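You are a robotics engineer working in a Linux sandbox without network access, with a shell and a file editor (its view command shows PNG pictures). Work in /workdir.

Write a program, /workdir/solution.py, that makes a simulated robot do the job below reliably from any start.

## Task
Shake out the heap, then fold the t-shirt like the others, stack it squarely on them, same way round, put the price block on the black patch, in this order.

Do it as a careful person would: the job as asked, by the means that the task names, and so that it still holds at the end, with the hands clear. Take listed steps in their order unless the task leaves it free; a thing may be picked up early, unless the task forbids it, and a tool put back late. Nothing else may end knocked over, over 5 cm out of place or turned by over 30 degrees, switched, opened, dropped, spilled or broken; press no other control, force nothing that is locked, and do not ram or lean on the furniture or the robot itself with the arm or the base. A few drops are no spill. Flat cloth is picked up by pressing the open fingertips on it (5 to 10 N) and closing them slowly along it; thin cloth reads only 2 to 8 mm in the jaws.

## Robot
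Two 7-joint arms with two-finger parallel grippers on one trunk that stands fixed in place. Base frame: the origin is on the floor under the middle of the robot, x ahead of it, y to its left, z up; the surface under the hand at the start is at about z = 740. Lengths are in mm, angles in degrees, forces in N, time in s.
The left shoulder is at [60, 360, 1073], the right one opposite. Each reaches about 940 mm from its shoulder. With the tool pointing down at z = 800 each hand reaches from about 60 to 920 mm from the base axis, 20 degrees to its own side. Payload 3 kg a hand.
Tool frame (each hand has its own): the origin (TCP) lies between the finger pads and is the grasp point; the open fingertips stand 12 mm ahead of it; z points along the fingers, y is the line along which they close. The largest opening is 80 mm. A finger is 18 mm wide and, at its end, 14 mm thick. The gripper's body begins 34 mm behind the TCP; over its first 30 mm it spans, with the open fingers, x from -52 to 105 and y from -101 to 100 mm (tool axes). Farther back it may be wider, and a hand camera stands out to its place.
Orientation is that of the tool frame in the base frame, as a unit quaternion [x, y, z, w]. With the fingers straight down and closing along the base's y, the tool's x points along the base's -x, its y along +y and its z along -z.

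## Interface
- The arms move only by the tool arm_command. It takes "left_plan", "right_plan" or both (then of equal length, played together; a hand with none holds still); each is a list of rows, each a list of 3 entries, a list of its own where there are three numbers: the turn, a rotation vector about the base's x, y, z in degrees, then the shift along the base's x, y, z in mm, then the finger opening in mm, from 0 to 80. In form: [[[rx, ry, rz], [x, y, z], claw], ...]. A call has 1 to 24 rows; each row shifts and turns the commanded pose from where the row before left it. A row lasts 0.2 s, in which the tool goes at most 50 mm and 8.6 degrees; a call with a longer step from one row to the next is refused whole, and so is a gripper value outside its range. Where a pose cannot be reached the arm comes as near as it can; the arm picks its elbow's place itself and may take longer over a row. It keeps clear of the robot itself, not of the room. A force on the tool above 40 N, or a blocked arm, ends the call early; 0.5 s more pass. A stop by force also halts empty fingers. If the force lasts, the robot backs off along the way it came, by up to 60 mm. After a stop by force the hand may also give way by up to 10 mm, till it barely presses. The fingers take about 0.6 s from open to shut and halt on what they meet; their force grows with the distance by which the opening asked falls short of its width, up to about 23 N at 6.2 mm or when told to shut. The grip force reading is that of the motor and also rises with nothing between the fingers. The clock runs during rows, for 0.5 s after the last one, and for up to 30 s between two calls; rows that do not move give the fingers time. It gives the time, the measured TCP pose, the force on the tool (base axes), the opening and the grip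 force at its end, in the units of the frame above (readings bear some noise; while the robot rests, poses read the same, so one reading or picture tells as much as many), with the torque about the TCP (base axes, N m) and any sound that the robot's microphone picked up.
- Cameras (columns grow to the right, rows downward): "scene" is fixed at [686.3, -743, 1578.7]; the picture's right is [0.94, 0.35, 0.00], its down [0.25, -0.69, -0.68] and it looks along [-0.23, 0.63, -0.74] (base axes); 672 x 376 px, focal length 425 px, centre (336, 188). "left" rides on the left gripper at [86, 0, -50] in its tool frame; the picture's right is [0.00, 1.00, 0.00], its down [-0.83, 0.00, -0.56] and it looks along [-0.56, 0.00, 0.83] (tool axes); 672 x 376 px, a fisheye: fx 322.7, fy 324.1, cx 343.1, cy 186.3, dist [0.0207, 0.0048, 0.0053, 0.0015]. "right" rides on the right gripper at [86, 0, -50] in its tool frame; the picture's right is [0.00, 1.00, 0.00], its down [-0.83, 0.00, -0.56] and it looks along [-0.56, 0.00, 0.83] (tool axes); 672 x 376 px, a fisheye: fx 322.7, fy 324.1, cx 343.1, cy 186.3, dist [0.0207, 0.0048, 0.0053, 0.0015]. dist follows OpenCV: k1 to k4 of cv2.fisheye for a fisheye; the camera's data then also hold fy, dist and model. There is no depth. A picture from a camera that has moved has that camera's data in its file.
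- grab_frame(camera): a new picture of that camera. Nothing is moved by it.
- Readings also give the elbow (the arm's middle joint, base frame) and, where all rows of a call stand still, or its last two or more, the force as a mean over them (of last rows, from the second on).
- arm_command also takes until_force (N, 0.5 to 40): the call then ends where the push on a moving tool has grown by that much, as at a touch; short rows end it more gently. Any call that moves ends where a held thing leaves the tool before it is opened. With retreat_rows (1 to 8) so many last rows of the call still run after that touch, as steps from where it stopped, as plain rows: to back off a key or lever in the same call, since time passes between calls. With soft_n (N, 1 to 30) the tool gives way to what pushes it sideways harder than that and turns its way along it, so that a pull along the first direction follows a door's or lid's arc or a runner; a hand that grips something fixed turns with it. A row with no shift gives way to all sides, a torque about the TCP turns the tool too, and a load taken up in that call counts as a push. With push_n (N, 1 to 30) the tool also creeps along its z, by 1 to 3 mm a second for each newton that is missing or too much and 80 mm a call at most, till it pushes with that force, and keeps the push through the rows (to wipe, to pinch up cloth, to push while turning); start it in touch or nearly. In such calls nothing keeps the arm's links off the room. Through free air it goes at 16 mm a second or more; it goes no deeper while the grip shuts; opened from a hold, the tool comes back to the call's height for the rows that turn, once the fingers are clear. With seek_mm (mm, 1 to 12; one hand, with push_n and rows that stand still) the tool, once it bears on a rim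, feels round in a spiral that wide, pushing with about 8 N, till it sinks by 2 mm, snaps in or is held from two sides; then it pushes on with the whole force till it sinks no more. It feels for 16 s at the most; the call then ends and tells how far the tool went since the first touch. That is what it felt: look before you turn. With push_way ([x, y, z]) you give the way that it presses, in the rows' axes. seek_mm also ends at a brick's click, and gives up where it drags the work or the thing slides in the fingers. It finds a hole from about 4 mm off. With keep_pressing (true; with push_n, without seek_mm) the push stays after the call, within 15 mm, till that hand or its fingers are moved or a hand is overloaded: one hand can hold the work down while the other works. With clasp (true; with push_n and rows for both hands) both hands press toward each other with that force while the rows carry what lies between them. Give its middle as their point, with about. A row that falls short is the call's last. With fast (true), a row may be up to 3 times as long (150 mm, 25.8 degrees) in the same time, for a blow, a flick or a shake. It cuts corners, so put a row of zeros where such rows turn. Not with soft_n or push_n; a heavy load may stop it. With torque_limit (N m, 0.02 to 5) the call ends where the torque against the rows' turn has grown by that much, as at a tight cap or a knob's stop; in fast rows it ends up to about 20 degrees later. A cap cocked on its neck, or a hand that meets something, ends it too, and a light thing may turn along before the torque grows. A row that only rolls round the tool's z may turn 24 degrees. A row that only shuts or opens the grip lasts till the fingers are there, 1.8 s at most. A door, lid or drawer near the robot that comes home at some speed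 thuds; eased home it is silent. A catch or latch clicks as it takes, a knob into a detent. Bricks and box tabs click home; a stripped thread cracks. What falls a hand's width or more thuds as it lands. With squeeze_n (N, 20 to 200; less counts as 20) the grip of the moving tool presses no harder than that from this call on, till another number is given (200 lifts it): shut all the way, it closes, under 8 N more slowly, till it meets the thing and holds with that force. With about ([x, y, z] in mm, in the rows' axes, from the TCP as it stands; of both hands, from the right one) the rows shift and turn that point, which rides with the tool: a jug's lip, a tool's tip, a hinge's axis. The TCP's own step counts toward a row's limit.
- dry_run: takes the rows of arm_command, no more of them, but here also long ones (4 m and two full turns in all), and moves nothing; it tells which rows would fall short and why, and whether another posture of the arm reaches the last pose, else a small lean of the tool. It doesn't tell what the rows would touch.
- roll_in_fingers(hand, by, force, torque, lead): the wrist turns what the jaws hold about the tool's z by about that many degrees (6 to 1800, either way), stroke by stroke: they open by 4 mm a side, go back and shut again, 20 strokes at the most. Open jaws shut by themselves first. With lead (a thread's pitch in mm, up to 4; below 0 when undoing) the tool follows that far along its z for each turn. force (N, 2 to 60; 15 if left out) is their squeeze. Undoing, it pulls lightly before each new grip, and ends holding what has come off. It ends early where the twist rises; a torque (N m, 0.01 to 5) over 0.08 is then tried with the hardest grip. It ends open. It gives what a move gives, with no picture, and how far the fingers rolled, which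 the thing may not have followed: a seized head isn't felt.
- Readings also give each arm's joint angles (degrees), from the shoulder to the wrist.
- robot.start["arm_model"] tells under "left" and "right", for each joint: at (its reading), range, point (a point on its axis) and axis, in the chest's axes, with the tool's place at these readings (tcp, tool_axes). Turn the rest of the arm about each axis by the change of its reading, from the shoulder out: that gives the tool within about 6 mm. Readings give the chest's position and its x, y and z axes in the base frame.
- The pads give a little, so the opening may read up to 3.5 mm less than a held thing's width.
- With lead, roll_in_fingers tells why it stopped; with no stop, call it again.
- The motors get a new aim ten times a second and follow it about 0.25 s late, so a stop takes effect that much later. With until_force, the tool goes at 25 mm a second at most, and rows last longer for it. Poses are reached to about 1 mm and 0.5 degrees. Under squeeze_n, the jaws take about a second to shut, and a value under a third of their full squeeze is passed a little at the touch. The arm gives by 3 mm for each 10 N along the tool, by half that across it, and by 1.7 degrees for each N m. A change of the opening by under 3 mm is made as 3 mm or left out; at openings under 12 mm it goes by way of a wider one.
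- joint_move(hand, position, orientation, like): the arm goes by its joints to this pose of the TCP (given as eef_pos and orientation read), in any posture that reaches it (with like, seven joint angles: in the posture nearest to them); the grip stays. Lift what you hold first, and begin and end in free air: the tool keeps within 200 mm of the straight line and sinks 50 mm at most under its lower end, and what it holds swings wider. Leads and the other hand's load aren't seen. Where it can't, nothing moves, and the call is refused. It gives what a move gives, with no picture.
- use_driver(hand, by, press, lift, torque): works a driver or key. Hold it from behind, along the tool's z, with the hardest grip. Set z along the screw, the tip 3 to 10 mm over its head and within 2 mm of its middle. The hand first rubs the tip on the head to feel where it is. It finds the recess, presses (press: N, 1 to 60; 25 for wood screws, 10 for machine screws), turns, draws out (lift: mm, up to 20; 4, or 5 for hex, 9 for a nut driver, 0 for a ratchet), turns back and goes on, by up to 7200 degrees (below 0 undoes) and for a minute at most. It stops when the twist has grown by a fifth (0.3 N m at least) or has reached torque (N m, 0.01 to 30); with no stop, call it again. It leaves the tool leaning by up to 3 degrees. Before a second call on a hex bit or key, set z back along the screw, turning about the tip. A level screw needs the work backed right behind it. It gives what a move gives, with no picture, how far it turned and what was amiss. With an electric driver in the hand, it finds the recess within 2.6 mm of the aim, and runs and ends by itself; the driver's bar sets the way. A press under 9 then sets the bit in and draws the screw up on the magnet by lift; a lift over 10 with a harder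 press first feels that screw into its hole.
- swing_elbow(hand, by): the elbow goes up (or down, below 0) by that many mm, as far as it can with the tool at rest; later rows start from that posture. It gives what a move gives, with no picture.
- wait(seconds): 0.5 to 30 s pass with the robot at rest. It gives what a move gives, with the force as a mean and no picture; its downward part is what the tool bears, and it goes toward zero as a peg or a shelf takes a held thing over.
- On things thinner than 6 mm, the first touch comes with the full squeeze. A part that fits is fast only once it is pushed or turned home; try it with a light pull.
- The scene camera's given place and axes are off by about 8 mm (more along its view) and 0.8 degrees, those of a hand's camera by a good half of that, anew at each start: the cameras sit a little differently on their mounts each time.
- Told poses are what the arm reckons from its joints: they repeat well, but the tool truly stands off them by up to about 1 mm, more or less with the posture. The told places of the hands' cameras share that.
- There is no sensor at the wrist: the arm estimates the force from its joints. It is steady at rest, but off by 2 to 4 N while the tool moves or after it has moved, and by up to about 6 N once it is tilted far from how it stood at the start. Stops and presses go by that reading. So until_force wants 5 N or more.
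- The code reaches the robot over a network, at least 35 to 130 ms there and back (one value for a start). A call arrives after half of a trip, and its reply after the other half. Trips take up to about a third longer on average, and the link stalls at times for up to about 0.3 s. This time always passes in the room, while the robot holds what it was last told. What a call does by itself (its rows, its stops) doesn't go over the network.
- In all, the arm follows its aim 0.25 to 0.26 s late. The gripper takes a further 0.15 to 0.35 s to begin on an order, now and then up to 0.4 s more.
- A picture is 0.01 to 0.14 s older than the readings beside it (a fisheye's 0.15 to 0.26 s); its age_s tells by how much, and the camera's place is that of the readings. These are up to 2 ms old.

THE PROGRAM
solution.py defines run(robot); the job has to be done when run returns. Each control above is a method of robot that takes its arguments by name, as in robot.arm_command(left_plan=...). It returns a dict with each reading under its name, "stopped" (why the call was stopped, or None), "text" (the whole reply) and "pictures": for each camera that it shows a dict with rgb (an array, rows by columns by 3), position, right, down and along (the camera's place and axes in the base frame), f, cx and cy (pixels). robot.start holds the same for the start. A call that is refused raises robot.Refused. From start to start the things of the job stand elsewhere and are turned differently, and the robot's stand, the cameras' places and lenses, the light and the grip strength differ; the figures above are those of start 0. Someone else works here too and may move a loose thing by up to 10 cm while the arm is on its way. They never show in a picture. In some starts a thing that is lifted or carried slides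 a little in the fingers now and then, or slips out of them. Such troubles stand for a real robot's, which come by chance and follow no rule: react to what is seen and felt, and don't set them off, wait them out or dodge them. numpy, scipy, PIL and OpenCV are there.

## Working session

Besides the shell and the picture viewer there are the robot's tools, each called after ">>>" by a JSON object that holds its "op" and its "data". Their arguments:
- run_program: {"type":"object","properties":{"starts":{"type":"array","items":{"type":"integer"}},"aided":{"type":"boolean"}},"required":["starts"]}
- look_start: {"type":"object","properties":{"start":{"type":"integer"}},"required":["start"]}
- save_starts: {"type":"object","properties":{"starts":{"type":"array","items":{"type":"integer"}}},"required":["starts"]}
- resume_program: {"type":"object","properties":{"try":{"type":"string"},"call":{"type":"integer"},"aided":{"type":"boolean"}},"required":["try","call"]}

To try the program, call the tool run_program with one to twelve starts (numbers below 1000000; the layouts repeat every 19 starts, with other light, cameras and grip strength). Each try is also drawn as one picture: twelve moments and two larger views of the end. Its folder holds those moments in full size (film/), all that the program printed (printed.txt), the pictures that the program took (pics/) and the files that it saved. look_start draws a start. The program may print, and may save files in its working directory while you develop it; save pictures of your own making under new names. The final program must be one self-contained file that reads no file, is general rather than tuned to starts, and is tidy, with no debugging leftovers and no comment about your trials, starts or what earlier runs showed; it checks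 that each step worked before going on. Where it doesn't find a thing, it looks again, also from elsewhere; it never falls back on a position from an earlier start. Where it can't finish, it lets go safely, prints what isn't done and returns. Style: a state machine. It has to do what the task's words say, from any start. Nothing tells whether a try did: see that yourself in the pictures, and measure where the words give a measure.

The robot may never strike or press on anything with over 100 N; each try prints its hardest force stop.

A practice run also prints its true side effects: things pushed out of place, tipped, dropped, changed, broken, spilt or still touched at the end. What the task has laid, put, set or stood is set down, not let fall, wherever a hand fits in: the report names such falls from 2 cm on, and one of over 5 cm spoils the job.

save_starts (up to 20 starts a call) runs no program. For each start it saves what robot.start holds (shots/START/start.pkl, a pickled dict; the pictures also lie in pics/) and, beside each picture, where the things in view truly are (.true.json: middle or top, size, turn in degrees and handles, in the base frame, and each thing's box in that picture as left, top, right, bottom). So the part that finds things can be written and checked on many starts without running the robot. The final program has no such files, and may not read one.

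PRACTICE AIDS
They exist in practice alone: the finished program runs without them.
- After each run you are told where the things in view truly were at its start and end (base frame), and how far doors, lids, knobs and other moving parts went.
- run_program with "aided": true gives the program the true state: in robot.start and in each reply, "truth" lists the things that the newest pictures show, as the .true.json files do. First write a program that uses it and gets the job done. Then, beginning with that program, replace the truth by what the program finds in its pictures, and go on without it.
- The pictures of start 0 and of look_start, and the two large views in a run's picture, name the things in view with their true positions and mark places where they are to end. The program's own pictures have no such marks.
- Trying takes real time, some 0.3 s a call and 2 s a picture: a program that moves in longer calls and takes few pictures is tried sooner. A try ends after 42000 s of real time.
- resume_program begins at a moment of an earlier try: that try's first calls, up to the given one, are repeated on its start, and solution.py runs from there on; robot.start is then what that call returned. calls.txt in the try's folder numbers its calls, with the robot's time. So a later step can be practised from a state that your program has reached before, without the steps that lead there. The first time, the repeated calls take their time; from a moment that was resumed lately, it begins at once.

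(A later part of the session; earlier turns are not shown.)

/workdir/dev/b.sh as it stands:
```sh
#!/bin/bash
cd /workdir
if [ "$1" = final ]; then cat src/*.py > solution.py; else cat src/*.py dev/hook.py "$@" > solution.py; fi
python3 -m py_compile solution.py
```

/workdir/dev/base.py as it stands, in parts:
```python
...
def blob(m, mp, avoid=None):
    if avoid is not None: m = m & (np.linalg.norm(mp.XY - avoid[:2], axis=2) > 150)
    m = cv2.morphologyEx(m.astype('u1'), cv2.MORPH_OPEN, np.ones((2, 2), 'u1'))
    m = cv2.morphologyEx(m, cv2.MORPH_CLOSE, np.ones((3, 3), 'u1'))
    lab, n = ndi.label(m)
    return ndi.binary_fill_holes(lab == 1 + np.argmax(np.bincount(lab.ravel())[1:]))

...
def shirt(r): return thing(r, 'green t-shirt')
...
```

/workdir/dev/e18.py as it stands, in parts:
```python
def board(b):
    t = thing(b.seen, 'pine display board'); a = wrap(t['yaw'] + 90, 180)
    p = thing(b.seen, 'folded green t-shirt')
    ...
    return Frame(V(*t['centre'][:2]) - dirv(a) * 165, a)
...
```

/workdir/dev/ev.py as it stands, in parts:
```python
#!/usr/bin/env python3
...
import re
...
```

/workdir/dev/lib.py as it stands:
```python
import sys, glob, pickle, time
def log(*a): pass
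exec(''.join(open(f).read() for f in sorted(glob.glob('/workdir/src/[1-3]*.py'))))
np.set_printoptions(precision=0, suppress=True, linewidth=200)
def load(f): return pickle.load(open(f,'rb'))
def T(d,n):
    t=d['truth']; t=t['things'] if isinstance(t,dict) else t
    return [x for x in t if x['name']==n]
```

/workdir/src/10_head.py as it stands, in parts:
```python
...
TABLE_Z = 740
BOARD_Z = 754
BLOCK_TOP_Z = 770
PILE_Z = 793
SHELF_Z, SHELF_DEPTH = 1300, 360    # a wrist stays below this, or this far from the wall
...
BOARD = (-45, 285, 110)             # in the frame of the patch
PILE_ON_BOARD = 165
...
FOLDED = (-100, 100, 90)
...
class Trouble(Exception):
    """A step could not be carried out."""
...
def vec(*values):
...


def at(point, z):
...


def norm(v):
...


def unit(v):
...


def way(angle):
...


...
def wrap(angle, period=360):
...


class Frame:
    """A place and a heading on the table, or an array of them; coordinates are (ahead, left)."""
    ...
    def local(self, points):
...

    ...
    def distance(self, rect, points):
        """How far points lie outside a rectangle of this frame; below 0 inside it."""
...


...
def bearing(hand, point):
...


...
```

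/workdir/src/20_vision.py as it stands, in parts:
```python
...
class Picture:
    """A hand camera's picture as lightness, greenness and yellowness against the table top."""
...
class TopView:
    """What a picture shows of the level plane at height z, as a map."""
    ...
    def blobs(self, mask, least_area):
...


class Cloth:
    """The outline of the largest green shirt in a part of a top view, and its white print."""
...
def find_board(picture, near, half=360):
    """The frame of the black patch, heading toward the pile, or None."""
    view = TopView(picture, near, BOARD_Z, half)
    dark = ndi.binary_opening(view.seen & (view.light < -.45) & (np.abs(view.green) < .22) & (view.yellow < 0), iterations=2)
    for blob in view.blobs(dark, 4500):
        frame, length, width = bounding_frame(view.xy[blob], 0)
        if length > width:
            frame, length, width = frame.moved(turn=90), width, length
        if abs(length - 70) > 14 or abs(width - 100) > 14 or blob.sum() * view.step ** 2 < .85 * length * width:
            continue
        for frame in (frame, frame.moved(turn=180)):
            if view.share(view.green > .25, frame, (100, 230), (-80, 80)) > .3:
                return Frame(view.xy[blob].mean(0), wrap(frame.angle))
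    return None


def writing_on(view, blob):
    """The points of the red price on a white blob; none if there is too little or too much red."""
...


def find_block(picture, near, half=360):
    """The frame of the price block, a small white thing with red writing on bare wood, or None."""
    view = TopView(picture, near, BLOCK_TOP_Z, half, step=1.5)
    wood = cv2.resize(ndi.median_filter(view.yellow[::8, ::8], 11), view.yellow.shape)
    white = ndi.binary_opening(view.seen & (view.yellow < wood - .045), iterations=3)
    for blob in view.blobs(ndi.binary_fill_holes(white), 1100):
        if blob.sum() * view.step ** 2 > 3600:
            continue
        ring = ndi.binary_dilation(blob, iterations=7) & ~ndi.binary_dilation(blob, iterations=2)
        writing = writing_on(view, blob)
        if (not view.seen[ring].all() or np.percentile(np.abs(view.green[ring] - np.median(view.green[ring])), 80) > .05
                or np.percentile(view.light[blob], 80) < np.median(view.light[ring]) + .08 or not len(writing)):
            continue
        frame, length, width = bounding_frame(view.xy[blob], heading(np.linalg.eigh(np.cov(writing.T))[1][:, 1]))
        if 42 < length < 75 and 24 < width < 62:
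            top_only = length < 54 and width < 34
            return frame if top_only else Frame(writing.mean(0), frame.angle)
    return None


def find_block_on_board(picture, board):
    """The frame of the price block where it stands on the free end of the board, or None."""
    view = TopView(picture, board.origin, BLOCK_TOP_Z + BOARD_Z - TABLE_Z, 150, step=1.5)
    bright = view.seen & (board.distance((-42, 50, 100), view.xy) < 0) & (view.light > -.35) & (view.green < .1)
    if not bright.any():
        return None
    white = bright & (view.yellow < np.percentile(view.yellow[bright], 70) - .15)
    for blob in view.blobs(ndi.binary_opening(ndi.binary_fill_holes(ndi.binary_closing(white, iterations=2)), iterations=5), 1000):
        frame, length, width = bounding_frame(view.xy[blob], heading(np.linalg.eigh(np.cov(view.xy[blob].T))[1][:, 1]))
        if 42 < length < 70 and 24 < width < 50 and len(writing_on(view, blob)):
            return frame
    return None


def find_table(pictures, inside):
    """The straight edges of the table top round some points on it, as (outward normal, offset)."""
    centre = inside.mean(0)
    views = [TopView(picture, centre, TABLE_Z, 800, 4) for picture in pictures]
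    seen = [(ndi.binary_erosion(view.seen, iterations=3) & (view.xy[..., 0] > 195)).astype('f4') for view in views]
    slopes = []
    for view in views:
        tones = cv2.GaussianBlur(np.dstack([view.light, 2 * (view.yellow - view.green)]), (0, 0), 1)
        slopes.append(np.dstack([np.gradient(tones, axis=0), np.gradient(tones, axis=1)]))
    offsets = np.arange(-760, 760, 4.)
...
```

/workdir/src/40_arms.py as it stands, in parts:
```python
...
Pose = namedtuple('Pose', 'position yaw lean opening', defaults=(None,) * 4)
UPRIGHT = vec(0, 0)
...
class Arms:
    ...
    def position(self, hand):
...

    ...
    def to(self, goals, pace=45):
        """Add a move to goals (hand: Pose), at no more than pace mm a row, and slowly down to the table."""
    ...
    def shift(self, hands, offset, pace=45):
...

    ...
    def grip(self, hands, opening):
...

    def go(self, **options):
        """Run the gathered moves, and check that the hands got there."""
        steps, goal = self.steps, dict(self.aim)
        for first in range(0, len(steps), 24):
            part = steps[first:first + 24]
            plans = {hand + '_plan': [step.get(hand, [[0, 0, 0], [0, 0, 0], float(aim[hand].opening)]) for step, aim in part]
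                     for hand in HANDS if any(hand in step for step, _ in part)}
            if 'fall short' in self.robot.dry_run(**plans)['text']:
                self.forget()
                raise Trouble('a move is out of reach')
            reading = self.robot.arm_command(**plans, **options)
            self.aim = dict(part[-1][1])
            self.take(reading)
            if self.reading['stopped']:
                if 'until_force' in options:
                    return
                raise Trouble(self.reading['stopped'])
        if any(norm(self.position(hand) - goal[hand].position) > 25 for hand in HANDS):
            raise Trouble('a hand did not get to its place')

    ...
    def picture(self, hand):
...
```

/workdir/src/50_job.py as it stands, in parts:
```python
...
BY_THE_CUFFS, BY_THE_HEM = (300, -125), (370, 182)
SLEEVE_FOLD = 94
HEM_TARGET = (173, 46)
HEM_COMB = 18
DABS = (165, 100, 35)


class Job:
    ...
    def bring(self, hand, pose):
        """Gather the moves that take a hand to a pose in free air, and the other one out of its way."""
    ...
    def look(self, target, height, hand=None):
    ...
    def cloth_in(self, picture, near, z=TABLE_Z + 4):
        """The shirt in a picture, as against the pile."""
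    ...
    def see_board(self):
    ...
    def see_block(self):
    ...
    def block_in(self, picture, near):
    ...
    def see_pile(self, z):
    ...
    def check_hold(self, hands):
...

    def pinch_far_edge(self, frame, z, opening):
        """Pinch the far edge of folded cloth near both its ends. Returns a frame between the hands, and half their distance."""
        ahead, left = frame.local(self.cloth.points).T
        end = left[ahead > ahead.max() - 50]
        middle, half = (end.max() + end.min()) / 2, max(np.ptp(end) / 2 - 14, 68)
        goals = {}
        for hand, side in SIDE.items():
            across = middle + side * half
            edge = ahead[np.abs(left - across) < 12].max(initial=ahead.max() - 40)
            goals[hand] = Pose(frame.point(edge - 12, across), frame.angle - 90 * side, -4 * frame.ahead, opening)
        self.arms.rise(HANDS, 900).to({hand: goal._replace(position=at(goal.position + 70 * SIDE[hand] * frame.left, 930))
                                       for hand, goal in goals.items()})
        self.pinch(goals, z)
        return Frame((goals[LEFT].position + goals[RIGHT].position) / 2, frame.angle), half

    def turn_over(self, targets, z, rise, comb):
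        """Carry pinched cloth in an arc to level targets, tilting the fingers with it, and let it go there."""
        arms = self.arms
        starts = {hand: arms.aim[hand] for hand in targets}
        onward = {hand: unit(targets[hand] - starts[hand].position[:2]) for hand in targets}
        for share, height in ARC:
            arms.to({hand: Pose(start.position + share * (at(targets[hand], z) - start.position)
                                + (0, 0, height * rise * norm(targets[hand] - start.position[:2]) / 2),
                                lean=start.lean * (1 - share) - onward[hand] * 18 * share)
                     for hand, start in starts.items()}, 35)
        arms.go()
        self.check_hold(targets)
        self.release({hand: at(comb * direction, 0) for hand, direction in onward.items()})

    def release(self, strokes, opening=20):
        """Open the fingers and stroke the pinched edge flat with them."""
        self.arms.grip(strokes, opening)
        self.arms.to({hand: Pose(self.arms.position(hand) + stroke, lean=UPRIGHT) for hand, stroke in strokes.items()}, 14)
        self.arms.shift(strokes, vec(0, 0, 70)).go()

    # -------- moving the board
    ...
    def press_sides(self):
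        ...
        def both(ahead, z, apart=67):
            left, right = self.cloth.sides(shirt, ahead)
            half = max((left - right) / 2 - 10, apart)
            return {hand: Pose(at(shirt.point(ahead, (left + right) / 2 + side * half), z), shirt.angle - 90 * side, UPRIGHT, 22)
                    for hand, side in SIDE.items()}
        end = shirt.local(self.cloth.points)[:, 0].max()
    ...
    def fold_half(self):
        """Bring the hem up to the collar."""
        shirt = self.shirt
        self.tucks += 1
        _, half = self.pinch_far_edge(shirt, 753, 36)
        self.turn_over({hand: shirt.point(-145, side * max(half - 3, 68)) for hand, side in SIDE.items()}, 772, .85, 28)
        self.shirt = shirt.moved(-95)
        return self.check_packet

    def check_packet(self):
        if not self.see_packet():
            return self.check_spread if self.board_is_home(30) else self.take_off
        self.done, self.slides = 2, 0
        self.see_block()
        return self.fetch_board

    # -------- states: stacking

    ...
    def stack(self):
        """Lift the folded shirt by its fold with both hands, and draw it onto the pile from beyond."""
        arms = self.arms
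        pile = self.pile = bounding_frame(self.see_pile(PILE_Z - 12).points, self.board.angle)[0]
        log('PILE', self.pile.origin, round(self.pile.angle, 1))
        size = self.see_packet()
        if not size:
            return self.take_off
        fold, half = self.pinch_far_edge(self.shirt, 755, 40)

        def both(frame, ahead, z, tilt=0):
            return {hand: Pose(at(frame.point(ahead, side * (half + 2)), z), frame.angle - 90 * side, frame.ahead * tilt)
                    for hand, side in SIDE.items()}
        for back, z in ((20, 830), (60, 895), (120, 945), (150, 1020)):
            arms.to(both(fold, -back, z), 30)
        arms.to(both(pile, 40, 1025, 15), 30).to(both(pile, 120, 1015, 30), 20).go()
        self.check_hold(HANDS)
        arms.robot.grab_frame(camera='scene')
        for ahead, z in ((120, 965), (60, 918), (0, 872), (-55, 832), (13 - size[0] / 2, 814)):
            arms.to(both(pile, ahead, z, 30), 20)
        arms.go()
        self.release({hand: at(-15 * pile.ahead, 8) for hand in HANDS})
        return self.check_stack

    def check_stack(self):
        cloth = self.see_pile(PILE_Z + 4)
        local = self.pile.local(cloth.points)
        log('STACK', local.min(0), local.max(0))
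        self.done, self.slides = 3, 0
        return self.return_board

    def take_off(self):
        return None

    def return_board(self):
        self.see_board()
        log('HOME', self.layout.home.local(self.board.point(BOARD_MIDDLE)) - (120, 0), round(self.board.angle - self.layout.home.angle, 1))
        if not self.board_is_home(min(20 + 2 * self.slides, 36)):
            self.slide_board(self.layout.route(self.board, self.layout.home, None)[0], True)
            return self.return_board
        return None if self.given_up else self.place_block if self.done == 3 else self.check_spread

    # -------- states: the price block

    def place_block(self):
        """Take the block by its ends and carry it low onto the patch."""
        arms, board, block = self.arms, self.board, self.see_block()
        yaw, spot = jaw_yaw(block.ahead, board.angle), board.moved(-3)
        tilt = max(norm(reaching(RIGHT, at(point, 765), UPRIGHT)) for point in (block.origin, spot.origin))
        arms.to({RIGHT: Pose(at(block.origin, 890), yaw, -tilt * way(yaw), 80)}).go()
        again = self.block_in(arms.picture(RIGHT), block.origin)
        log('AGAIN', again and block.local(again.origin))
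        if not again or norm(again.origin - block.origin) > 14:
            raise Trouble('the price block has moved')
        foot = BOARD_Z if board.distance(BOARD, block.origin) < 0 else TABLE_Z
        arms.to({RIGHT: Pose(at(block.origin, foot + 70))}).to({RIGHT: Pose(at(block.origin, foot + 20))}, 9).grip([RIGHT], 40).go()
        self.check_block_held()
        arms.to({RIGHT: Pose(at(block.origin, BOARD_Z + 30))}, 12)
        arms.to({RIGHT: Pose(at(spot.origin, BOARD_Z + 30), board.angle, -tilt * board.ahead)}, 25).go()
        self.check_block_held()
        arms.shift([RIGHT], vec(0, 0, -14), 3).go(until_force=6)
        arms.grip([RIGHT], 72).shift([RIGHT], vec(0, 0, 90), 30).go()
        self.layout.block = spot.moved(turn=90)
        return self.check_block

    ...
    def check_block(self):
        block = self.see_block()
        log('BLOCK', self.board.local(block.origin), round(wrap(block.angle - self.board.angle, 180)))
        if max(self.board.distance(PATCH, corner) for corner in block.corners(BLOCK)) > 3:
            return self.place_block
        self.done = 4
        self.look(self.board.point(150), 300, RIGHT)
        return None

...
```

>>> {"op": "run_program", "data": {"starts": [38], "aided": true}}

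```text
start 38: the program ran to its end; ended at 6 s after 56 calls; force stops 0; side effects: none; picture: runs/038_start38/film.png
truly, at the start (base frame, mm): green t-shirt middle [748.0, 158.0, 775.0], its own corners (two of the hem, then the upper outer ends) [[649.0, 172.0, 742.0], [728.0, 127.0, 741.0], [791.0, 67.0, 741.0], [750.0, 262.0, 741.0]], the middle of its top edge [853.0, 161.0, 748.0], 23% lying open; price block middle [343.0, -235.0, 755.0], turned -92.0 degrees; black patch top [413.0, -411.0, 754.0], turned -90.0 degrees; folded green t-shirt middle [578.0, -416.0, 782.0], turned -89.0 degrees; pine display board middle [533.0, -412.0, 747.0], turned -90.0 degrees; folded green t-shirt middle [584.0, -411.0, 762.0], turned -92.0 degrees
truly, at the end (base frame, mm): green t-shirt middle [748.0, 158.0, 775.0], its own corners (two of the hem, then the upper outer ends) [[649.0, 172.0, 742.0], [728.0, 127.0, 741.0], [791.0, 67.0, 741.0], [750.0, 262.0, 741.0]], the middle of its top edge [853.0, 161.0, 748.0], 23% lying open; price block middle [343.0, -235.0, 755.0], turned -92.0 degrees; black patch top [413.0, -411.0, 754.0], turned -90.0 degrees; folded green t-shirt middle [578.0, -416.0, 782.0], turned -89.0 degrees; folded green t-shirt middle [584.0, -411.0, 762.0], turned -92.0 degrees; pine display board middle [533.0, -412.0, 747.0], turned -90.0 degrees
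```

```bash
cd /workdir && grep -v "^#" runs/038*/log.txt | cut -c1-420
```

```text
far [(0, 0, 'left hand would fall short: row 17, 18, 19, 20, 21, 22, 23, 24 (row 17'), (5, 5, 'right hand would fall short: row 23, 24 (row 23: the arm is stretched;'), (8, 8, 'every row is in reach'), (12, 12, 'every row is in reach'), (12, 0, 'right hand would fall short: row 14, 15, 16, 17, 18, 19, 20, 21, 22, 2'), (16, 0, 'right hand would fall short: row 14, 15, 16, 17, 18, 19, 20, 21, 22, 2')]
near [(0, 0, 'every row is in reach'), (5, 5, 'every row is in reach'), (8, 8, 'every row is in reach'), (12, 12, 'every row is in reach'), (12, 0, 'every row is in reach'), (16, 0, 'every row is in reach')]
peel [(0, 0, 'every row is in reach'), (5, 5, 'every row is in reach'), (8, 8, 'every row is in reach'), (12, 12, 'every row is in reach'), (12, 0, 'every row is in reach'), (16, 0, 'every row is in reach')]
ffar [(0, 0, 'left hand would fall short: row 1 (row 1: the arm is stretched; short '), (5, 5, 'left hand would fall short: row 1, 2 (row 1: the arm is stretched; sho'), (8, 8, 'left hand would fall short: row 1, 2 (row 1: the arm is stretched; sho'), (12, 12, 'left hand would fall short: row 1, 2 (row 1: the arm is stretched; sho'), (12, 0, 'left hand would fall short: row 1, 2 (row 1: the arm is stretched; sho'), (
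fnear [(0, 0, 'every row is in reach'), (5, 5, 'every row is in reach'), (8, 8, 'every row is in reach'), (12, 12, 'every row is in reach'), (12, 0, 'every row is in reach'), (16, 0, 'every row is in reach')]
fpeel [(0, 0, 'every row is in reach'), (5, 5, 'every row is in reach'), (8, 8, 'every row is in reach'), (12, 12, 'every row is in reach'), (12, 0, 'every row is in reach'), (16, 0, 'every row is in reach')]
lay [(0, 0, 176), (5, 5, 'every row is in reach'), (8, 8, 'every row is in reach'), (12, 12, 'every row is in reach'), (12, 0, 'every row is in reach'), (16, 0, 'every row is in reach')]
flay [(0, 0, 'every row is in reach'), (5, 5, 'every row is in reach'), (8, 8, 'every row is in reach'), (12, 12, 'every row is in reach'), (12, 0, 'every row is in reach'), (16, 0, 'every row is in reach')]
hi [(0, 0, 'right hand would fall short: row 1, 2, 3, 4, 5, 6, 7, 8, 9, 10, 11, 12'), (5, 5, 'right hand would fall short: row 1, 2, 3, 4, 5, 6, 7, 8, 9, 10, 11, 12'), (8, 8, 'right hand would fall short: row 1, 2, 3, 4, 5, 6, 7, 8, 9, 10, 11, 12'), (12, 12, 'right hand would fall short: row 1, 2, 3, 4, 5, 6, 7, 8, 9, 10, 11, 12'), (12, 0, 'right hand would fall short: row 1, 2, 3, 4, 5, 6, 7, 8, 9, 10, 11, 12'), (16
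```

```bash
cd /workdir
python3 - <<'E'
p='/workdir/src/20_vision.py'; s=open(p).read()
s=s.replace('''    for blob in view.blobs(dark, 4500):
''','''    for blob in view.blobs(dark, 3600):
''')
s=s.replace('''        if abs(length - 70) > 14 or abs(width - 100) > 14 or blob.sum() * view.step ** 2 < .85 * length * width:
''','''        area = cv2.contourArea(cv2.convexHull(view.xy[blob].astype('f4')))
        if abs(length - 70) > 14 or abs(width - 100) > 14 or area < .87 * length * width:
''')
s=s.replace("return Frame(view.xy[blob].mean(0), wrap(frame.angle))","return Frame(frame.origin, wrap(frame.angle))")
s=s.replace('''def find_table(pictures, inside):
''','''def price_shows(picture, point, z):
    """Whether the red price shows at a place."""
    view = TopView(picture, point, z, 21, step=1.5)
    return len(writing_on(view, np.abs(view.xy - point).max(-1) < 20)) > 0


def find_table(pictures, inside):
''')
open(p,'w').write(s)

p='/workdir/src/40_arms.py'; s=open(p).read()
s=s.replace('''            if 'fall short' in self.robot.dry_run(**plans)['text']:
''','''            verdict = self.robot.dry_run(**plans)['text']
            in_step = len(plans) == 2 and 'the other arm' in verdict      # a dry run takes the other arm to stand still
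            if 'fall short' in verdict and not in_step:
''')
open(p,'w').write(s)

p='/workdir/src/50_job.py'; s=open(p).read()
s=s.replace("SLEEVE_FOLD = 94","SLEEVE_FOLD = 97").replace("HEM_TARGET = (173, 46)","HEM_TARGET = (173, 43)")
s=s.replace("DABS = (165, 100, 35)\n","DABS = (165, 100, 35)\nSPLAY = 7       # hands that work side by side lean away from each other\n")
s=s.replace('''    def pinch_far_edge(self, frame, z, opening):''','''    def pinch_far_edge(self, frame, z, opening, splay):''')
s=s.replace("frame.angle - 90 * side, -4 * frame.ahead, opening)","frame.angle - 90 * side,\n                               -4 * frame.ahead - splay[hand] * side * frame.left, opening)")
s=s.replace("self.pinch_far_edge(shirt, 753, 36)","self.pinch_far_edge(shirt, 753, 36, {LEFT: SPLAY, RIGHT: SPLAY})")
s=s.replace("self.pinch_far_edge(self.shirt, 755, 40)","self.pinch_far_edge(self.shirt, 755, 40, {LEFT: SPLAY, RIGHT: 0})      # the pile is on the right")
s=s.replace('''frame.angle - 90 * side, frame.ahead * tilt)
''','''frame.angle - 90 * side,
                               frame.ahead * tilt - SPLAY * side * frame.left)
''')
s=s.replace('''                                lean=start.lean * (1 - share) - onward[hand] * 18 * share)''','''                                lean=start.lean - onward[hand] * share * (18 + start.lean @ onward[hand]))''')
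s=s.replace('''        self.arms.to({hand: Pose(self.arms.position(hand) + stroke, lean=UPRIGHT) for hand, stroke in strokes.items()}, 14)
        self.arms.shift(strokes, vec(0, 0, 70)).go()
''','''        goals = {}
        for hand, stroke in strokes.items():
            onward, lean = unit(stroke[:2]), self.arms.aim[hand].lean
            goals[hand] = Pose(self.arms.position(hand) + stroke, lean=lean - onward * (lean @ onward))
        self.arms.to(goals, 14).shift(strokes, vec(0, 0, 70)).go()
''')
s=s.replace("shirt.angle - 90 * side, UPRIGHT, 22)","shirt.angle - 90 * side,\n                               -SPLAY * side * shirt.left, 22)")
s=s.replace("shirt.point(-145, side","shirt.point(-149, side")
s=s.replace('''        self.done, self.slides = 2, 0
        self.see_block()
''','''        self.done, self.slides = 2, 0
        if not self.visits[self.fetch_board]:
            self.layout.home = self.see_board()
        self.see_block()
''')
a=s.index("    def check_stack(self):"); b=s.index("    def return_board(self):")
s=s[:a]+'''    def check_stack(self):
        """Go on if nothing overhangs the pile and the print lies where it does on the others."""
        cloth, pile = self.see_pile(PILE_Z + 4), self.pile
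        overhang = (np.abs(pile.local(cloth.points)) - FOLDED[1:]).max()
        print_at = pile.local(cloth.view.xy[cloth.print].mean(0)) if cloth.print_area > 2000 else vec(999, 999)
        log('STACK', pile.local(cloth.points).min(0), pile.local(cloth.points).max(0), 'print', cloth.print_area, print_at)
        if overhang > 24 or abs(print_at[0] + 48) > 28 or abs(print_at[1]) > 25:
            return self.take_off
        self.done, self.slides = 3, 0
        return self.return_board

    def take_off(self):
        """Carry a badly laid shirt back to the work place, to begin again."""
        arms, work = self.arms, self.work
        point = self.see_board().point(PILE_ON_BOARD)
        with suppress(Trouble):
            between_them = (point + work.origin) / 2
            cloth = self.cloth_in(self.look(between_them, 520, RIGHT), between_them)
            point = cloth.view.xy[np.unravel_index(np.argmax(ndi.distance_transform_edt(cloth.mask)), cloth.mask.shape)]
        self.done, self.slides, self.shirt = 0, 0, work
        self.bring(RIGHT, Pose(at(point, 890), bearing(RIGHT, point) + 90, UPRIGHT, 56)).go()
        arms.to({RIGHT: Pose(at(point, 752))}, 4).go(until_force=8)
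        arms.grip([RIGHT], 36).grip([RIGHT], 18).grip([RIGHT], 0).go(push_n=8)
        arms.to({RIGHT: Pose(at(point, 1060))}).go()
        self.check_hold([RIGHT])
        arms.to({RIGHT: Pose(at(work.point(20), 1060))}).to({RIGHT: Pose(at(work.point(20), 830))}).grip([RIGHT], 60).go()
        return self.return_board

'''+s[b:]
s=s.replace('''        again = self.block_in(arms.picture(RIGHT), block.origin)
        log('AGAIN', again and block.local(again.origin))
        if not again or norm(again.origin - block.origin) > 14:
            raise Trouble('the price block has moved')
        foot = BOARD_Z if board.distance(BOARD, block.origin) < 0 else TABLE_Z
''','''        foot = BOARD_Z if board.distance(BOARD, block.origin) < 0 else TABLE_Z
        if not price_shows(arms.picture(RIGHT), block.origin, foot + BLOCK_HEIGHT):
            raise Trouble('the price block has moved')
''')
s=s.replace('''        block = self.see_block()
        log('BLOCK',''','''        block = self.see_block()
        self.board = find_board(self.arms.picture(RIGHT), self.board.origin) or self.board
        log('BLOCK',''')
open(p,'w').write(s)
import glob
for p in glob.glob('/workdir/src/*.py'):
    s=open(p).read()
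    s=s.replace("BLOCK_TOP_Z = 770\n","BLOCK_HEIGHT = 30\n").replace("BLOCK_TOP_Z + BOARD_Z - TABLE_Z","BOARD_Z + BLOCK_HEIGHT").replace("BLOCK_TOP_Z","TABLE_Z + BLOCK_HEIGHT")
    open(p,'w').write(s)
E
cat > /tmp/t.py <<'E'
exec(open('/workdir/dev/lib.py').read())
errs=[];miss=[]
for f in sorted(glob.glob('/workdir/runs/034_start*/v_*.pkl')+glob.glob('/workdir/runs/02[34]_start*/v_0[1-6]*.pkl')+glob.glob('/workdir/runs/037*/v_*b[ol]*.pkl')):
    d=load(f); b=T(d,'black patch'); k=T(d,'price block')
    r=find_board(Picture(d['pic']),vec(600,-150),640)
    if not b:
        if r: print('FALSE',f[14:],r.origin)
        continue
    b=b[0]; c=b.get('centre',b.get('top'))
    if r:
        e=(norm(r.origin-c[:2]),abs(wrap(r.angle-b['yaw']-90))); errs.append(e)
        if e[0]>14 or e[1]>4: print('BIG',f[14:],e)
    elif 'board' in f or 'check_block' in f: miss.append(f[14:-4])
print(len(errs),np.mean(errs,0).tolist(),miss)
for f in sorted(glob.glob('/workdir/runs/037*/v_*place_block.pkl')):
    d=load(f); k=T(d,'price block')[0]; P=Picture(d['pic']); c=vec(*k['centre'][:2])
    print(f[14:],[int(price_shows(P,c+r*way(a),770)) for r in (0,10,20,30,45) for a in (0,90,180,270)])
for f in sorted(glob.glob('/workdir/runs/03[57]*/v_*check_stack.pkl')):
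    d=load(f); p=T(d,'folded green t-shirt')[0]; F=Frame(p['centre'][:2],p['yaw']+90); c=Cloth(TopView(Picture(d['pic']),F.origin,797,220))
    print(f[14:],F.local(c.points).min(0),F.local(c.points).max(0),c.print_area,F.local(c.view.xy[c.print].mean(0)))
E
python3 /tmp/t.py | sed 's/, /,/g'
```

```text
BIG 023_start27/v_01far_left.pkl (np.float64(19.675973080644145),0.78240966796875)
BIG 024_start37/v_01far_left.pkl (np.float64(20.45889794161276),0.3987083435058594)
153 [5.216273137804908,0.5735495386559979] ['034_start12/v_17_check_block','034_start16/v_19_check_block','034_start8/v_17_check_block','034_start8/v_18_check_block','034_start8/v_19_check_block','034_start8/v_20_check_block']
037_start41/v_37_place_block.pkl [1,1,1,1,1,1,1,1,0,1,1,1,0,0,0,0,0,0,0,0]
037_start41/v_38_place_block.pkl [1,1,1,1,1,1,1,1,0,1,1,1,0,0,1,0,0,0,0,0]
037_start46/v_38_place_block.pkl [1,1,1,1,1,1,1,1,1,0,1,1,0,0,0,0,0,0,0,0]
037_start46/v_39_place_block.pkl [1,1,1,1,1,1,1,1,1,0,1,1,0,0,0,0,0,0,0,0]
037_start46/v_40_place_block.pkl [1,1,1,1,1,1,1,1,1,0,1,1,0,0,0,0,0,0,0,0]
037_start46/v_41_place_block.pkl [1,1,1,1,1,1,1,1,1,0,1,1,0,0,0,1,0,0,0,0]
035_start0/v_09_check_stack.pkl [-105. -111.] [ 95. 122.] 2208 [-58.   2.]
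037_start41/v_32_check_stack.pkl [-111. -107.] [103. 101.] 4412 [-54.  -8.]
037_start46/v_33_check_stack.pkl [ -99. -111.] [97. 83.] 4404 [-51.  -3.]
```

```bash
cd /workdir && sed -i 's/cloth.print_area > 2000 else/cloth.print_area > 1200 else/; s/self.see_pile(PILE_Z + 4)/self.see_pile(PILE_Z + 12)/; s/abs(print_at\[0\] + 48) > 28/abs(print_at[0] + 52) > 28/' src/50_job.py && cat > dev/v1.py <<'E'
def variant(robot):
    global DABS
    if int(robot.start['left_eef_pos'][0] * 10) % 2: DABS = ()
    log('VARIANT', 'dabs' if DABS else 'none')
E
dev/b.sh dev/v1.py dev/full.py
```

```text
(no output)
```

>>> {"op": "run_program", "data": {"starts": [57,58,59,61,63,64,66,68,69,73,74,75], "aided": true}}

```text
start 57: the program ran to its end; ended at 887 s after 635 calls; force stops 0; side effects: none; picture: runs/039_start57/film.png
truly, at the start (base frame, mm): green t-shirt middle [748.0, 158.0, 775.0], its own corners (two of the hem, then the upper outer ends) [[649.0, 172.0, 742.0], [728.0, 127.0, 741.0], [791.0, 67.0, 741.0], [750.0, 262.0, 741.0]], the middle of its top edge [853.0, 161.0, 748.0], 23% lying open; price block middle [343.0, -235.0, 755.0], turned -92.0 degrees; black patch top [413.0, -411.0, 754.0], turned -90.0 degrees; folded green t-shirt middle [578.0, -416.0, 782.0], turned -89.0 degrees; folded green t-shirt middle [584.0, -411.0, 762.0], turned -92.0 degrees; pine display board middle [533.0, -412.0, 747.0], turned -90.0 degrees
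truly, at the end (base frame, mm): green t-shirt middle [583.0, -419.0, 803.0], its own corners (two of the hem, then the upper outer ends) [[669.0, -380.0, 802.0], [661.0, -528.0, 757.0], [593.0, -424.0, 808.0], [572.0, -397.0, 806.0]], the middle of its top edge [683.0, -405.0, 795.0], 32% lying open; price block middle [417.0, -416.0, 769.0], turned -90.0 degrees; black patch top [419.0, -413.0, 754.0], turned -90.0 degrees; folded green t-shirt middle [584.0, -417.0, 782.0], turned -89.0 degrees; pine display board middle [539.0, -413.0, 747.0], turned -90.0 degrees; folded green t-shirt middle [591.0, -412.0, 762.0], turned -92.0 degrees
stack: a hand did not get to its place
take_off: stopped in row 2 (right hand): the held thing left the tool; the commanded pose is now the measured one
take_off: stopped in row 2 (right hand): the held thing left the tool; the commanded pose is now the measured one
draw_out: the shirt is not drawn out
stack: a hand did not get to its place
Done

start 58: the program ran to its end; ended at 348 s after 293 calls; force stops 0; side effects: none; picture: runs/039_start58/film.png
truly, at the start (base frame, mm): green t-shirt middle [677.0, 442.0, 775.0], its own corners (two of the hem, then the upper outer ends) [[641.0, 349.0, 742.0], [703.0, 416.0, 741.0], [776.0, 464.0, 741.0], [577.0, 467.0, 741.0]], the middle of its top edge [698.0, 545.0, 748.0], 23% lying open; price block middle [630.0, -193.0, 755.0], turned -63.0 degrees; black patch top [780.0, -320.0, 754.0], turned -46.0 degrees; folded green t-shirt middle [901.0, -207.0, 782.0], turned -44.0 degrees; pine display board middle [866.0, -236.0, 747.0], turned -46.0 degrees
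truly, at the end (base frame, mm): green t-shirt middle [899.0, -200.0, 804.0], its own corners (two of the hem, then the upper outer ends) [[916.0, -95.0, 800.0], [1033.0, -202.0, 773.0], [927.0, -227.0, 797.0], [868.0, -152.0, 810.0]], the middle of its top edge [961.0, -122.0, 797.0], 32% lying open; price block middle [785.0, -315.0, 769.0], turned -42.0 degrees; black patch top [785.0, -311.0, 754.0], turned -42.0 degrees
Done

start 59: the program ran to its end; ended at 347 s after 248 calls; force stops 0; side effects: none; picture: runs/039_start59/film.png
truly, at the start (base frame, mm): green t-shirt middle [664.0, 80.0, 775.0], its own corners (two of the hem, then the upper outer ends) [[580.0, 27.0, 742.0], [669.0, 44.0, 741.0], [756.0, 38.0, 741.0], [599.0, 161.0, 741.0]], the middle of its top edge [743.0, 150.0, 748.0], 23% lying open; price block middle [315.0, -329.0, 755.0], turned -98.0 degrees; black patch top [337.0, -526.0, 754.0], turned -98.0 degrees; folded green t-shirt middle [499.0, -553.0, 782.0], turned -97.0 degrees; folded green t-shirt middle [504.0, -549.0, 762.0], turned -99.0 degrees; pine display board middle [455.0, -543.0, 747.0], turned -98.0 degrees
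truly, at the end (base frame, mm): green t-shirt middle [483.0, -547.0, 805.0], its own corners (two of the hem, then the upper outer ends) [[577.0, -492.0, 801.0], [550.0, -607.0, 800.0], [514.0, -606.0, 801.0], [532.0, -505.0, 810.0]], the middle of its top edge [586.0, -550.0, 794.0], 31% lying open; price block middle [338.0, -524.0, 769.0], turned -96.0 degrees; black patch top [342.0, -527.0, 754.0], turned -97.0 degrees; folded green t-shirt middle [503.0, -551.0, 782.0], turned -96.0 degrees; folded green t-shirt middle [508.0, -546.0, 762.0], turned -98.0 degrees; pine display board middle [461.0, -542.0, 747.0], turned -97.0 degrees
Done

start 61: the program ran to its end; ended at 374 s after 286 calls; force stops 0; side effects: none; picture: runs/039_start61/film.png
truly, at the start (base frame, mm): green t-shirt middle [679.0, 406.0, 775.0], its own corners (two of the hem, then the upper outer ends) [[628.0, 319.0, 742.0], [700.0, 376.0, 741.0], [780.0, 411.0, 741.0], [583.0, 447.0, 741.0]], the middle of its top edge [716.0, 504.0, 748.0], 22% lying open; price block middle [648.0, -203.0, 755.0], turned -49.0 degrees; black patch top [805.0, -335.0, 754.0], turned -39.0 degrees; pine display board middle [881.0, -242.0, 747.0], turned -39.0 degrees; folded green t-shirt middle [913.0, -210.0, 782.0], turned -38.0 degrees; folded green t-shirt middle [910.0, -200.0, 762.0], turned -41.0 degrees
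truly, at the end (base frame, mm): green t-shirt middle [911.0, -206.0, 803.0], its own corners (two of the hem, then the upper outer ends) [[914.0, -98.0, 798.0], [1042.0, -208.0, 767.0], [975.0, -203.0, 803.0], [911.0, -197.0, 804.0]], the middle of its top edge [971.0, -123.0, 794.0], 33% lying open; price block middle [809.0, -326.0, 769.0], turned -38.0 degrees; black patch top [808.0, -325.0, 754.0], turned -37.0 degrees
Done

start 63: the program ran to its end; ended at 302 s after 221 calls; force stops 0; side effects: none; picture: runs/039_start63/film.png
truly, at the start (base frame, mm): green t-shirt middle [795.0, 184.0, 775.0], its own corners (two of the hem, then the upper outer ends) [[695.0, 177.0, 742.0], [782.0, 150.0, 741.0], [856.0, 103.0, 741.0], [776.0, 286.0, 741.0]], the middle of its top edge [897.0, 208.0, 748.0], 22% lying open; price block middle [303.0, -232.0, 755.0], turned -89.0 degrees; black patch top [342.0, -414.0, 754.0], turned -96.0 degrees; folded green t-shirt middle [505.0, -435.0, 782.0], turned -95.0 degrees; folded green t-shirt middle [511.0, -431.0, 762.0], turned -97.0 degrees; pine display board middle [461.0, -427.0, 747.0], turned -96.0 degrees
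truly, at the end (base frame, mm): green t-shirt middle [484.0, -437.0, 804.0], its own corners (two of the hem, then the upper outer ends) [[571.0, -371.0, 799.0], [537.0, -511.0, 803.0], [526.0, -466.0, 806.0], [497.0, -436.0, 808.0]], the middle of its top edge [585.0, -464.0, 794.0], 31% lying open; price block middle [349.0, -408.0, 769.0], turned -97.0 degrees; black patch top [349.0, -414.0, 754.0], turned -95.0 degrees; folded green t-shirt middle [513.0, -433.0, 782.0], turned -94.0 degrees; folded green t-shirt middle [519.0, -429.0, 762.0], turned -97.0 degrees; pine display board middle [469.0, -425.0, 747.0], turned -95.0 degrees
place_block: the price block is not in the fingers
Done

start 64: the program ran to its end; ended at 446 s after 298 calls; force stops 0; side effects: none; picture: runs/039_start64/film.png
truly, at the start (base frame, mm): green t-shirt middle [718.0, 173.0, 775.0], its own corners (two of the hem, then the upper outer ends) [[619.0, 163.0, 742.0], [707.0, 139.0, 741.0], [782.0, 95.0, 741.0], [695.0, 274.0, 741.0]], the middle of its top edge [819.0, 202.0, 748.0], 23% lying open; price block middle [366.0, -252.0, 755.0], turned -103.0 degrees; black patch top [405.0, -427.0, 754.0], turned -96.0 degrees; folded green t-shirt middle [568.0, -448.0, 782.0], turned -95.0 degrees; pine display board middle [524.0, -440.0, 747.0], turned -96.0 degrees; folded green t-shirt middle [574.0, -444.0, 762.0], turned -97.0 degrees
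truly, at the end (base frame, mm): green t-shirt middle [561.0, -440.0, 805.0], its own corners (two of the hem, then the upper outer ends) [[656.0, -384.0, 799.0], [601.0, -527.0, 794.0], [578.0, -490.0, 807.0], [583.0, -441.0, 804.0]], the middle of its top edge [661.0, -457.0, 794.0], 32% lying open; price block middle [412.0, -423.0, 769.0], turned -96.0 degrees; black patch top [413.0, -427.0, 754.0], turned -96.0 degrees; folded green t-shirt middle [577.0, -447.0, 782.0], turned -94.0 degrees; pine display board middle [533.0, -438.0, 747.0], turned -96.0 degrees; folded green t-shirt middle [583.0, -442.0, 762.0], turned -97.0 degrees
Done

start 66: the program ran to its end; ended at 358 s after 302 calls; force stops 0; side effects: none; picture: runs/039_start66/film.png
truly, at the start (base frame, mm): green t-shirt middle [602.0, 368.0, 775.0], its own corners (two of the hem, then the upper outer ends) [[552.0, 282.0, 742.0], [623.0, 339.0, 741.0], [703.0, 374.0, 741.0], [506.0, 409.0, 741.0]], the middle of its top edge [638.0, 467.0, 748.0], 23% lying open; price block middle [621.0, -187.0, 755.0], turned -49.0 degrees; black patch top [825.0, -307.0, 754.0], turned -43.0 degrees; folded green t-shirt middle [940.0, -189.0, 782.0], turned -42.0 degrees; pine display board middle [907.0, -219.0, 747.0], turned -43.0 degrees; folded green t-shirt middle [941.0, -181.0, 762.0], turned -44.0 degrees
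truly, at the end (base frame, mm): green t-shirt middle [913.0, -188.0, 805.0], its own corners (two of the hem, then the upper outer ends) [[924.0, -84.0, 798.0], [1015.0, -184.0, 800.0], [936.0, -164.0, 803.0], [903.0, -168.0, 804.0]], the middle of its top edge [966.0, -99.0, 794.0], 32% lying open; price block middle [816.0, -299.0, 769.0], turned -38.0 degrees; black patch top [818.0, -296.0, 754.0], turned -39.0 degrees
Done

start 68: the program ran to its end; ended at 480 s after 468 calls; force stops 0; side effects: none; picture: runs/039_start68/film.png
truly, at the start (base frame, mm): green t-shirt middle [747.0, 156.0, 775.0], its own corners (two of the hem, then the upper outer ends) [[647.0, 149.0, 742.0], [734.0, 122.0, 741.0], [808.0, 75.0, 741.0], [728.0, 258.0, 741.0]], the middle of its top edge [849.0, 179.0, 748.0], 22% lying open; price block middle [296.0, -247.0, 755.0], turned -76.0 degrees; black patch top [383.0, -473.0, 754.0], turned -84.0 degrees; folded green t-shirt middle [548.0, -461.0, 782.0], turned -83.0 degrees; folded green t-shirt middle [553.0, -452.0, 762.0], turned -86.0 degrees; pine display board middle [503.0, -461.0, 747.0], turned -84.0 degrees
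truly, at the end (base frame, mm): green t-shirt middle [549.0, -460.0, 804.0], its own corners (two of the hem, then the upper outer ends) [[619.0, -406.0, 802.0], [644.0, -543.0, 795.0], [560.0, -448.0, 798.0], [581.0, -482.0, 806.0]], the middle of its top edge [652.0, -447.0, 794.0], 32% lying open; price block middle [296.0, -247.0, 755.0], turned -76.0 degrees; black patch top [388.0, -472.0, 754.0], turned -84.0 degrees; folded green t-shirt middle [556.0, -456.0, 782.0], turned -84.0 degrees; folded green t-shirt middle [561.0, -448.0, 762.0], turned -87.0 degrees; pine display board middle [508.0, -460.0, 747.0], turned -84.0 degrees
stack: stopped in row 5 (left hand): the arm was blocked (arm near the other arm); the commanded pose is now the measured one
check_packet: the shirt is not to be seen
check_packet: the shirt is not to be seen
check_packet: the shirt is not to be seen
check_packet: the shirt is not to be seen
check_packet: the shirt is not to be seen
check_packet: the shirt is not to be seen
check_packet: the shirt is not to be seen
check_packet: the shirt is not to be seen
check_packet: the shirt is not to be seen
check_packet: the shirt is not to be seen
check_packet: the shirt is not to be seen
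check_packet: the shirt is not to be seen
check_packet: the shirt is not to be seen
check_packet: the shirt is not to be seen
check_packet: the shirt is not to be seen
check_packet: the shirt is not to be seen
check_packet: the shirt is not to be seen
Not done: stack it on the pile
Not done: put the price block on the patch

start 69: the program ran to its end; ended at 277 s after 199 calls; force stops 0; side effects: none; picture: runs/039_start69/film.png
truly, at the start (base frame, mm): green t-shirt middle [708.0, 174.0, 775.0], its own corners (two of the hem, then the upper outer ends) [[609.0, 186.0, 742.0], [689.0, 143.0, 741.0], [753.0, 83.0, 741.0], [708.0, 278.0, 741.0]], the middle of its top edge [813.0, 179.0, 748.0], 22% lying open; price block middle [370.0, -248.0, 755.0], turned -96.0 degrees; black patch top [403.0, -445.0, 754.0], turned -94.0 degrees; folded green t-shirt middle [568.0, -460.0, 782.0], turned -93.0 degrees; folded green t-shirt middle [573.0, -455.0, 762.0], turned -95.0 degrees; pine display board middle [523.0, -453.0, 747.0], turned -94.0 degrees
truly, at the end (base frame, mm): green t-shirt middle [555.0, -450.0, 804.0], its own corners (two of the hem, then the upper outer ends) [[645.0, -388.0, 798.0], [628.0, -564.0, 792.0], [595.0, -484.0, 803.0], [565.0, -405.0, 801.0]], the middle of its top edge [661.0, -448.0, 794.0], 32% lying open; price block middle [404.0, -443.0, 769.0], turned -92.0 degrees; black patch top [408.0, -446.0, 754.0], turned -93.0 degrees; folded green t-shirt middle [573.0, -457.0, 782.0], turned -91.0 degrees; folded green t-shirt middle [579.0, -452.0, 762.0], turned -94.0 degrees; pine display board middle [528.0, -451.0, 747.0], turned -93.0 degrees
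Done

start 73: the program ran to its end; ended at 498 s after 463 calls; force stops 0; side effects: none; picture: runs/039_start73/film.png
truly, at the start (base frame, mm): green t-shirt middle [713.0, -103.0, 775.0], its own corners (two of the hem, then the upper outer ends) [[622.0, -144.0, 742.0], [713.0, -139.0, 741.0], [798.0, -157.0, 741.0], [659.0, -14.0, 741.0]], the middle of its top edge [800.0, -44.0, 748.0], 23% lying open; price block middle [294.0, -484.0, 755.0], turned -96.0 degrees; black patch top [345.0, -668.0, 754.0], turned -90.0 degrees; folded green t-shirt middle [511.0, -670.0, 782.0], turned -88.0 degrees; pine display board middle [465.0, -667.0, 747.0], turned -90.0 degrees; folded green t-shirt middle [517.0, -665.0, 762.0], turned -91.0 degrees
truly, at the end (base frame, mm): green t-shirt middle [513.0, -673.0, 806.0], its own corners (two of the hem, then the upper outer ends) [[586.0, -597.0, 801.0], [586.0, -743.0, 797.0], [540.0, -707.0, 813.0], [522.0, -644.0, 809.0]], the middle of its top edge [618.0, -687.0, 790.0], 32% lying open; price block middle [294.0, -484.0, 755.0], turned -96.0 degrees; black patch top [348.0, -669.0, 754.0], turned -89.0 degrees; folded green t-shirt middle [513.0, -669.0, 782.0], turned -88.0 degrees; folded green t-shirt middle [519.0, -664.0, 762.0], turned -90.0 degrees; pine display board middle [468.0, -666.0, 747.0], turned -89.0 degrees
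stack: a hand did not get to its place
check_packet: the shirt is not to be seen
check_packet: the shirt is not to be seen
check_packet: the shirt is not to be seen
check_packet: the shirt is not to be seen
check_packet: the shirt is not to be seen
check_packet: the shirt is not to be seen
check_packet: the shirt is not to be seen
check_packet: the shirt is not to be seen
check_packet: the shirt is not to be seen
check_packet: the shirt is not to be seen
check_packet: the shirt is not to be seen
check_packet: the shirt is not to be seen
check_packet: the shirt is not to be seen
check_packet: the shirt is not to be seen
check_packet: the shirt is not to be seen
check_packet: the shirt is not to be seen
check_packet: the shirt is not to be seen
Not done: stack it on the pile
Not done: put the price block on the patch

start 74: the program ran to its end; ended at 622 s after 446 calls; force stops 0; side effects: none; picture: runs/039_start74/film.png
truly, at the start (base frame, mm): green t-shirt middle [649.0, 357.0, 775.0], its own corners (two of the hem, then the upper outer ends) [[629.0, 259.0, 742.0], [678.0, 336.0, 741.0], [743.0, 395.0, 741.0], [545.0, 366.0, 741.0]], the middle of its top edge [653.0, 462.0, 748.0], 22% lying open; price block middle [640.0, -222.0, 755.0], turned -42.0 degrees; black patch top [793.0, -296.0, 754.0], turned -47.0 degrees; folded green t-shirt middle [915.0, -186.0, 782.0], turned -45.0 degrees; pine display board middle [880.0, -214.0, 747.0], turned -47.0 degrees; folded green t-shirt middle [916.0, -178.0, 762.0], turned -48.0 degrees
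truly, at the end (base frame, mm): green t-shirt middle [577.0, 175.0, 748.0], its own corners (two of the hem, then the upper outer ends) [[764.0, 131.0, 760.0], [732.0, 60.0, 760.0], [494.0, 177.0, 774.0], [546.0, 236.0, 766.0]], the middle of its top edge [421.0, 257.0, 742.0], 54% lying open; price block middle [640.0, -222.0, 755.0], turned -42.0 degrees; black patch top [793.0, -296.0, 754.0], turned -47.0 degrees
press_sides: stopped in row 19 (left hand): the arm was blocked (arm near the other arm); the commanded pose is now the measured one
press_sides: stopped in row 19 (left hand): the arm was blocked (arm near the other arm); the commanded pose is now the measured one
press_sides: stopped in row 19 (left hand): the arm was blocked (arm near the other arm); the commanded pose is now the measured one
press_sides: stopped in row 19 (left hand): the arm was blocked (arm near the other arm); the commanded pose is now the measured one
press_sides: stopped in row 19 (left hand): the arm was blocked (arm near the other arm); the commanded pose is now the measured one
press_sides: stopped in row 19 (left hand): the arm was blocked (arm near the other arm); the commanded pose is now the measured one
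press_sides: stopped in row 19 (left hand): the arm was blocked (arm near the other arm); the commanded pose is now the measured one
press_sides: stopped in row 19 (left hand): the arm was blocked (arm near the other arm); the commanded pose is now the measured one
press_sides: stopped in row 19 (left hand): the arm was blocked (arm near the other arm); the commanded pose is now the measured one
press_sides: stopped in row 19 (left hand): the arm was blocked (arm near the other arm); the commanded pose is now the measured one
press_sides: stopped in row 19 (left hand): the arm was blocked (arm near the other arm); the commanded pose is now the measured one
press_sides: stopped in row 19 (left hand): the arm was blocked (arm near the other arm); the commanded pose is now the measured one
press_sides: stopped in row 19 (left hand): the arm was blocked (arm near the other arm); the commanded pose is now the measured one
press_sides: stopped in row 19 (left hand): the arm was blocked (arm near the other arm); the commanded pose is now the measured one
Not done: fold the t-shirt
Not done: stack it on the pile
Not done: put the price block on the patch

start 75: the program ran to its end; ended at 332 s after 265 calls; force stops 0; side effects: none; picture: runs/039_start75/film.png
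truly, at the start (base frame, mm): green t-shirt middle [644.0, 549.0, 775.0], its own corners (two of the hem, then the upper outer ends) [[594.0, 463.0, 742.0], [665.0, 520.0, 741.0], [745.0, 555.0, 741.0], [549.0, 590.0, 741.0]], the middle of its top edge [681.0, 647.0, 748.0], 23% lying open; price block middle [629.0, -55.0, 755.0], turned -34.0 degrees; black patch top [764.0, -170.0, 754.0], turned -49.0 degrees; pine display board middle [854.0, -91.0, 747.0], turned -49.0 degrees; folded green t-shirt middle [891.0, -64.0, 782.0], turned -48.0 degrees; folded green t-shirt middle [891.0, -57.0, 762.0], turned -50.0 degrees
truly, at the end (base frame, mm): green t-shirt middle [888.0, -61.0, 804.0], its own corners (two of the hem, then the upper outer ends) [[909.0, 34.0, 801.0], [1007.0, -88.0, 767.0], [916.0, -52.0, 802.0], [856.0, 6.0, 810.0]], the middle of its top edge [964.0, 8.0, 794.0], 33% lying open; price block middle [770.0, -159.0, 769.0], turned -48.0 degrees; black patch top [770.0, -157.0, 754.0], turned -48.0 degrees; desk lamp middle [736.0, -651.0, 1088.0], turned -135.0 degrees
Done
```

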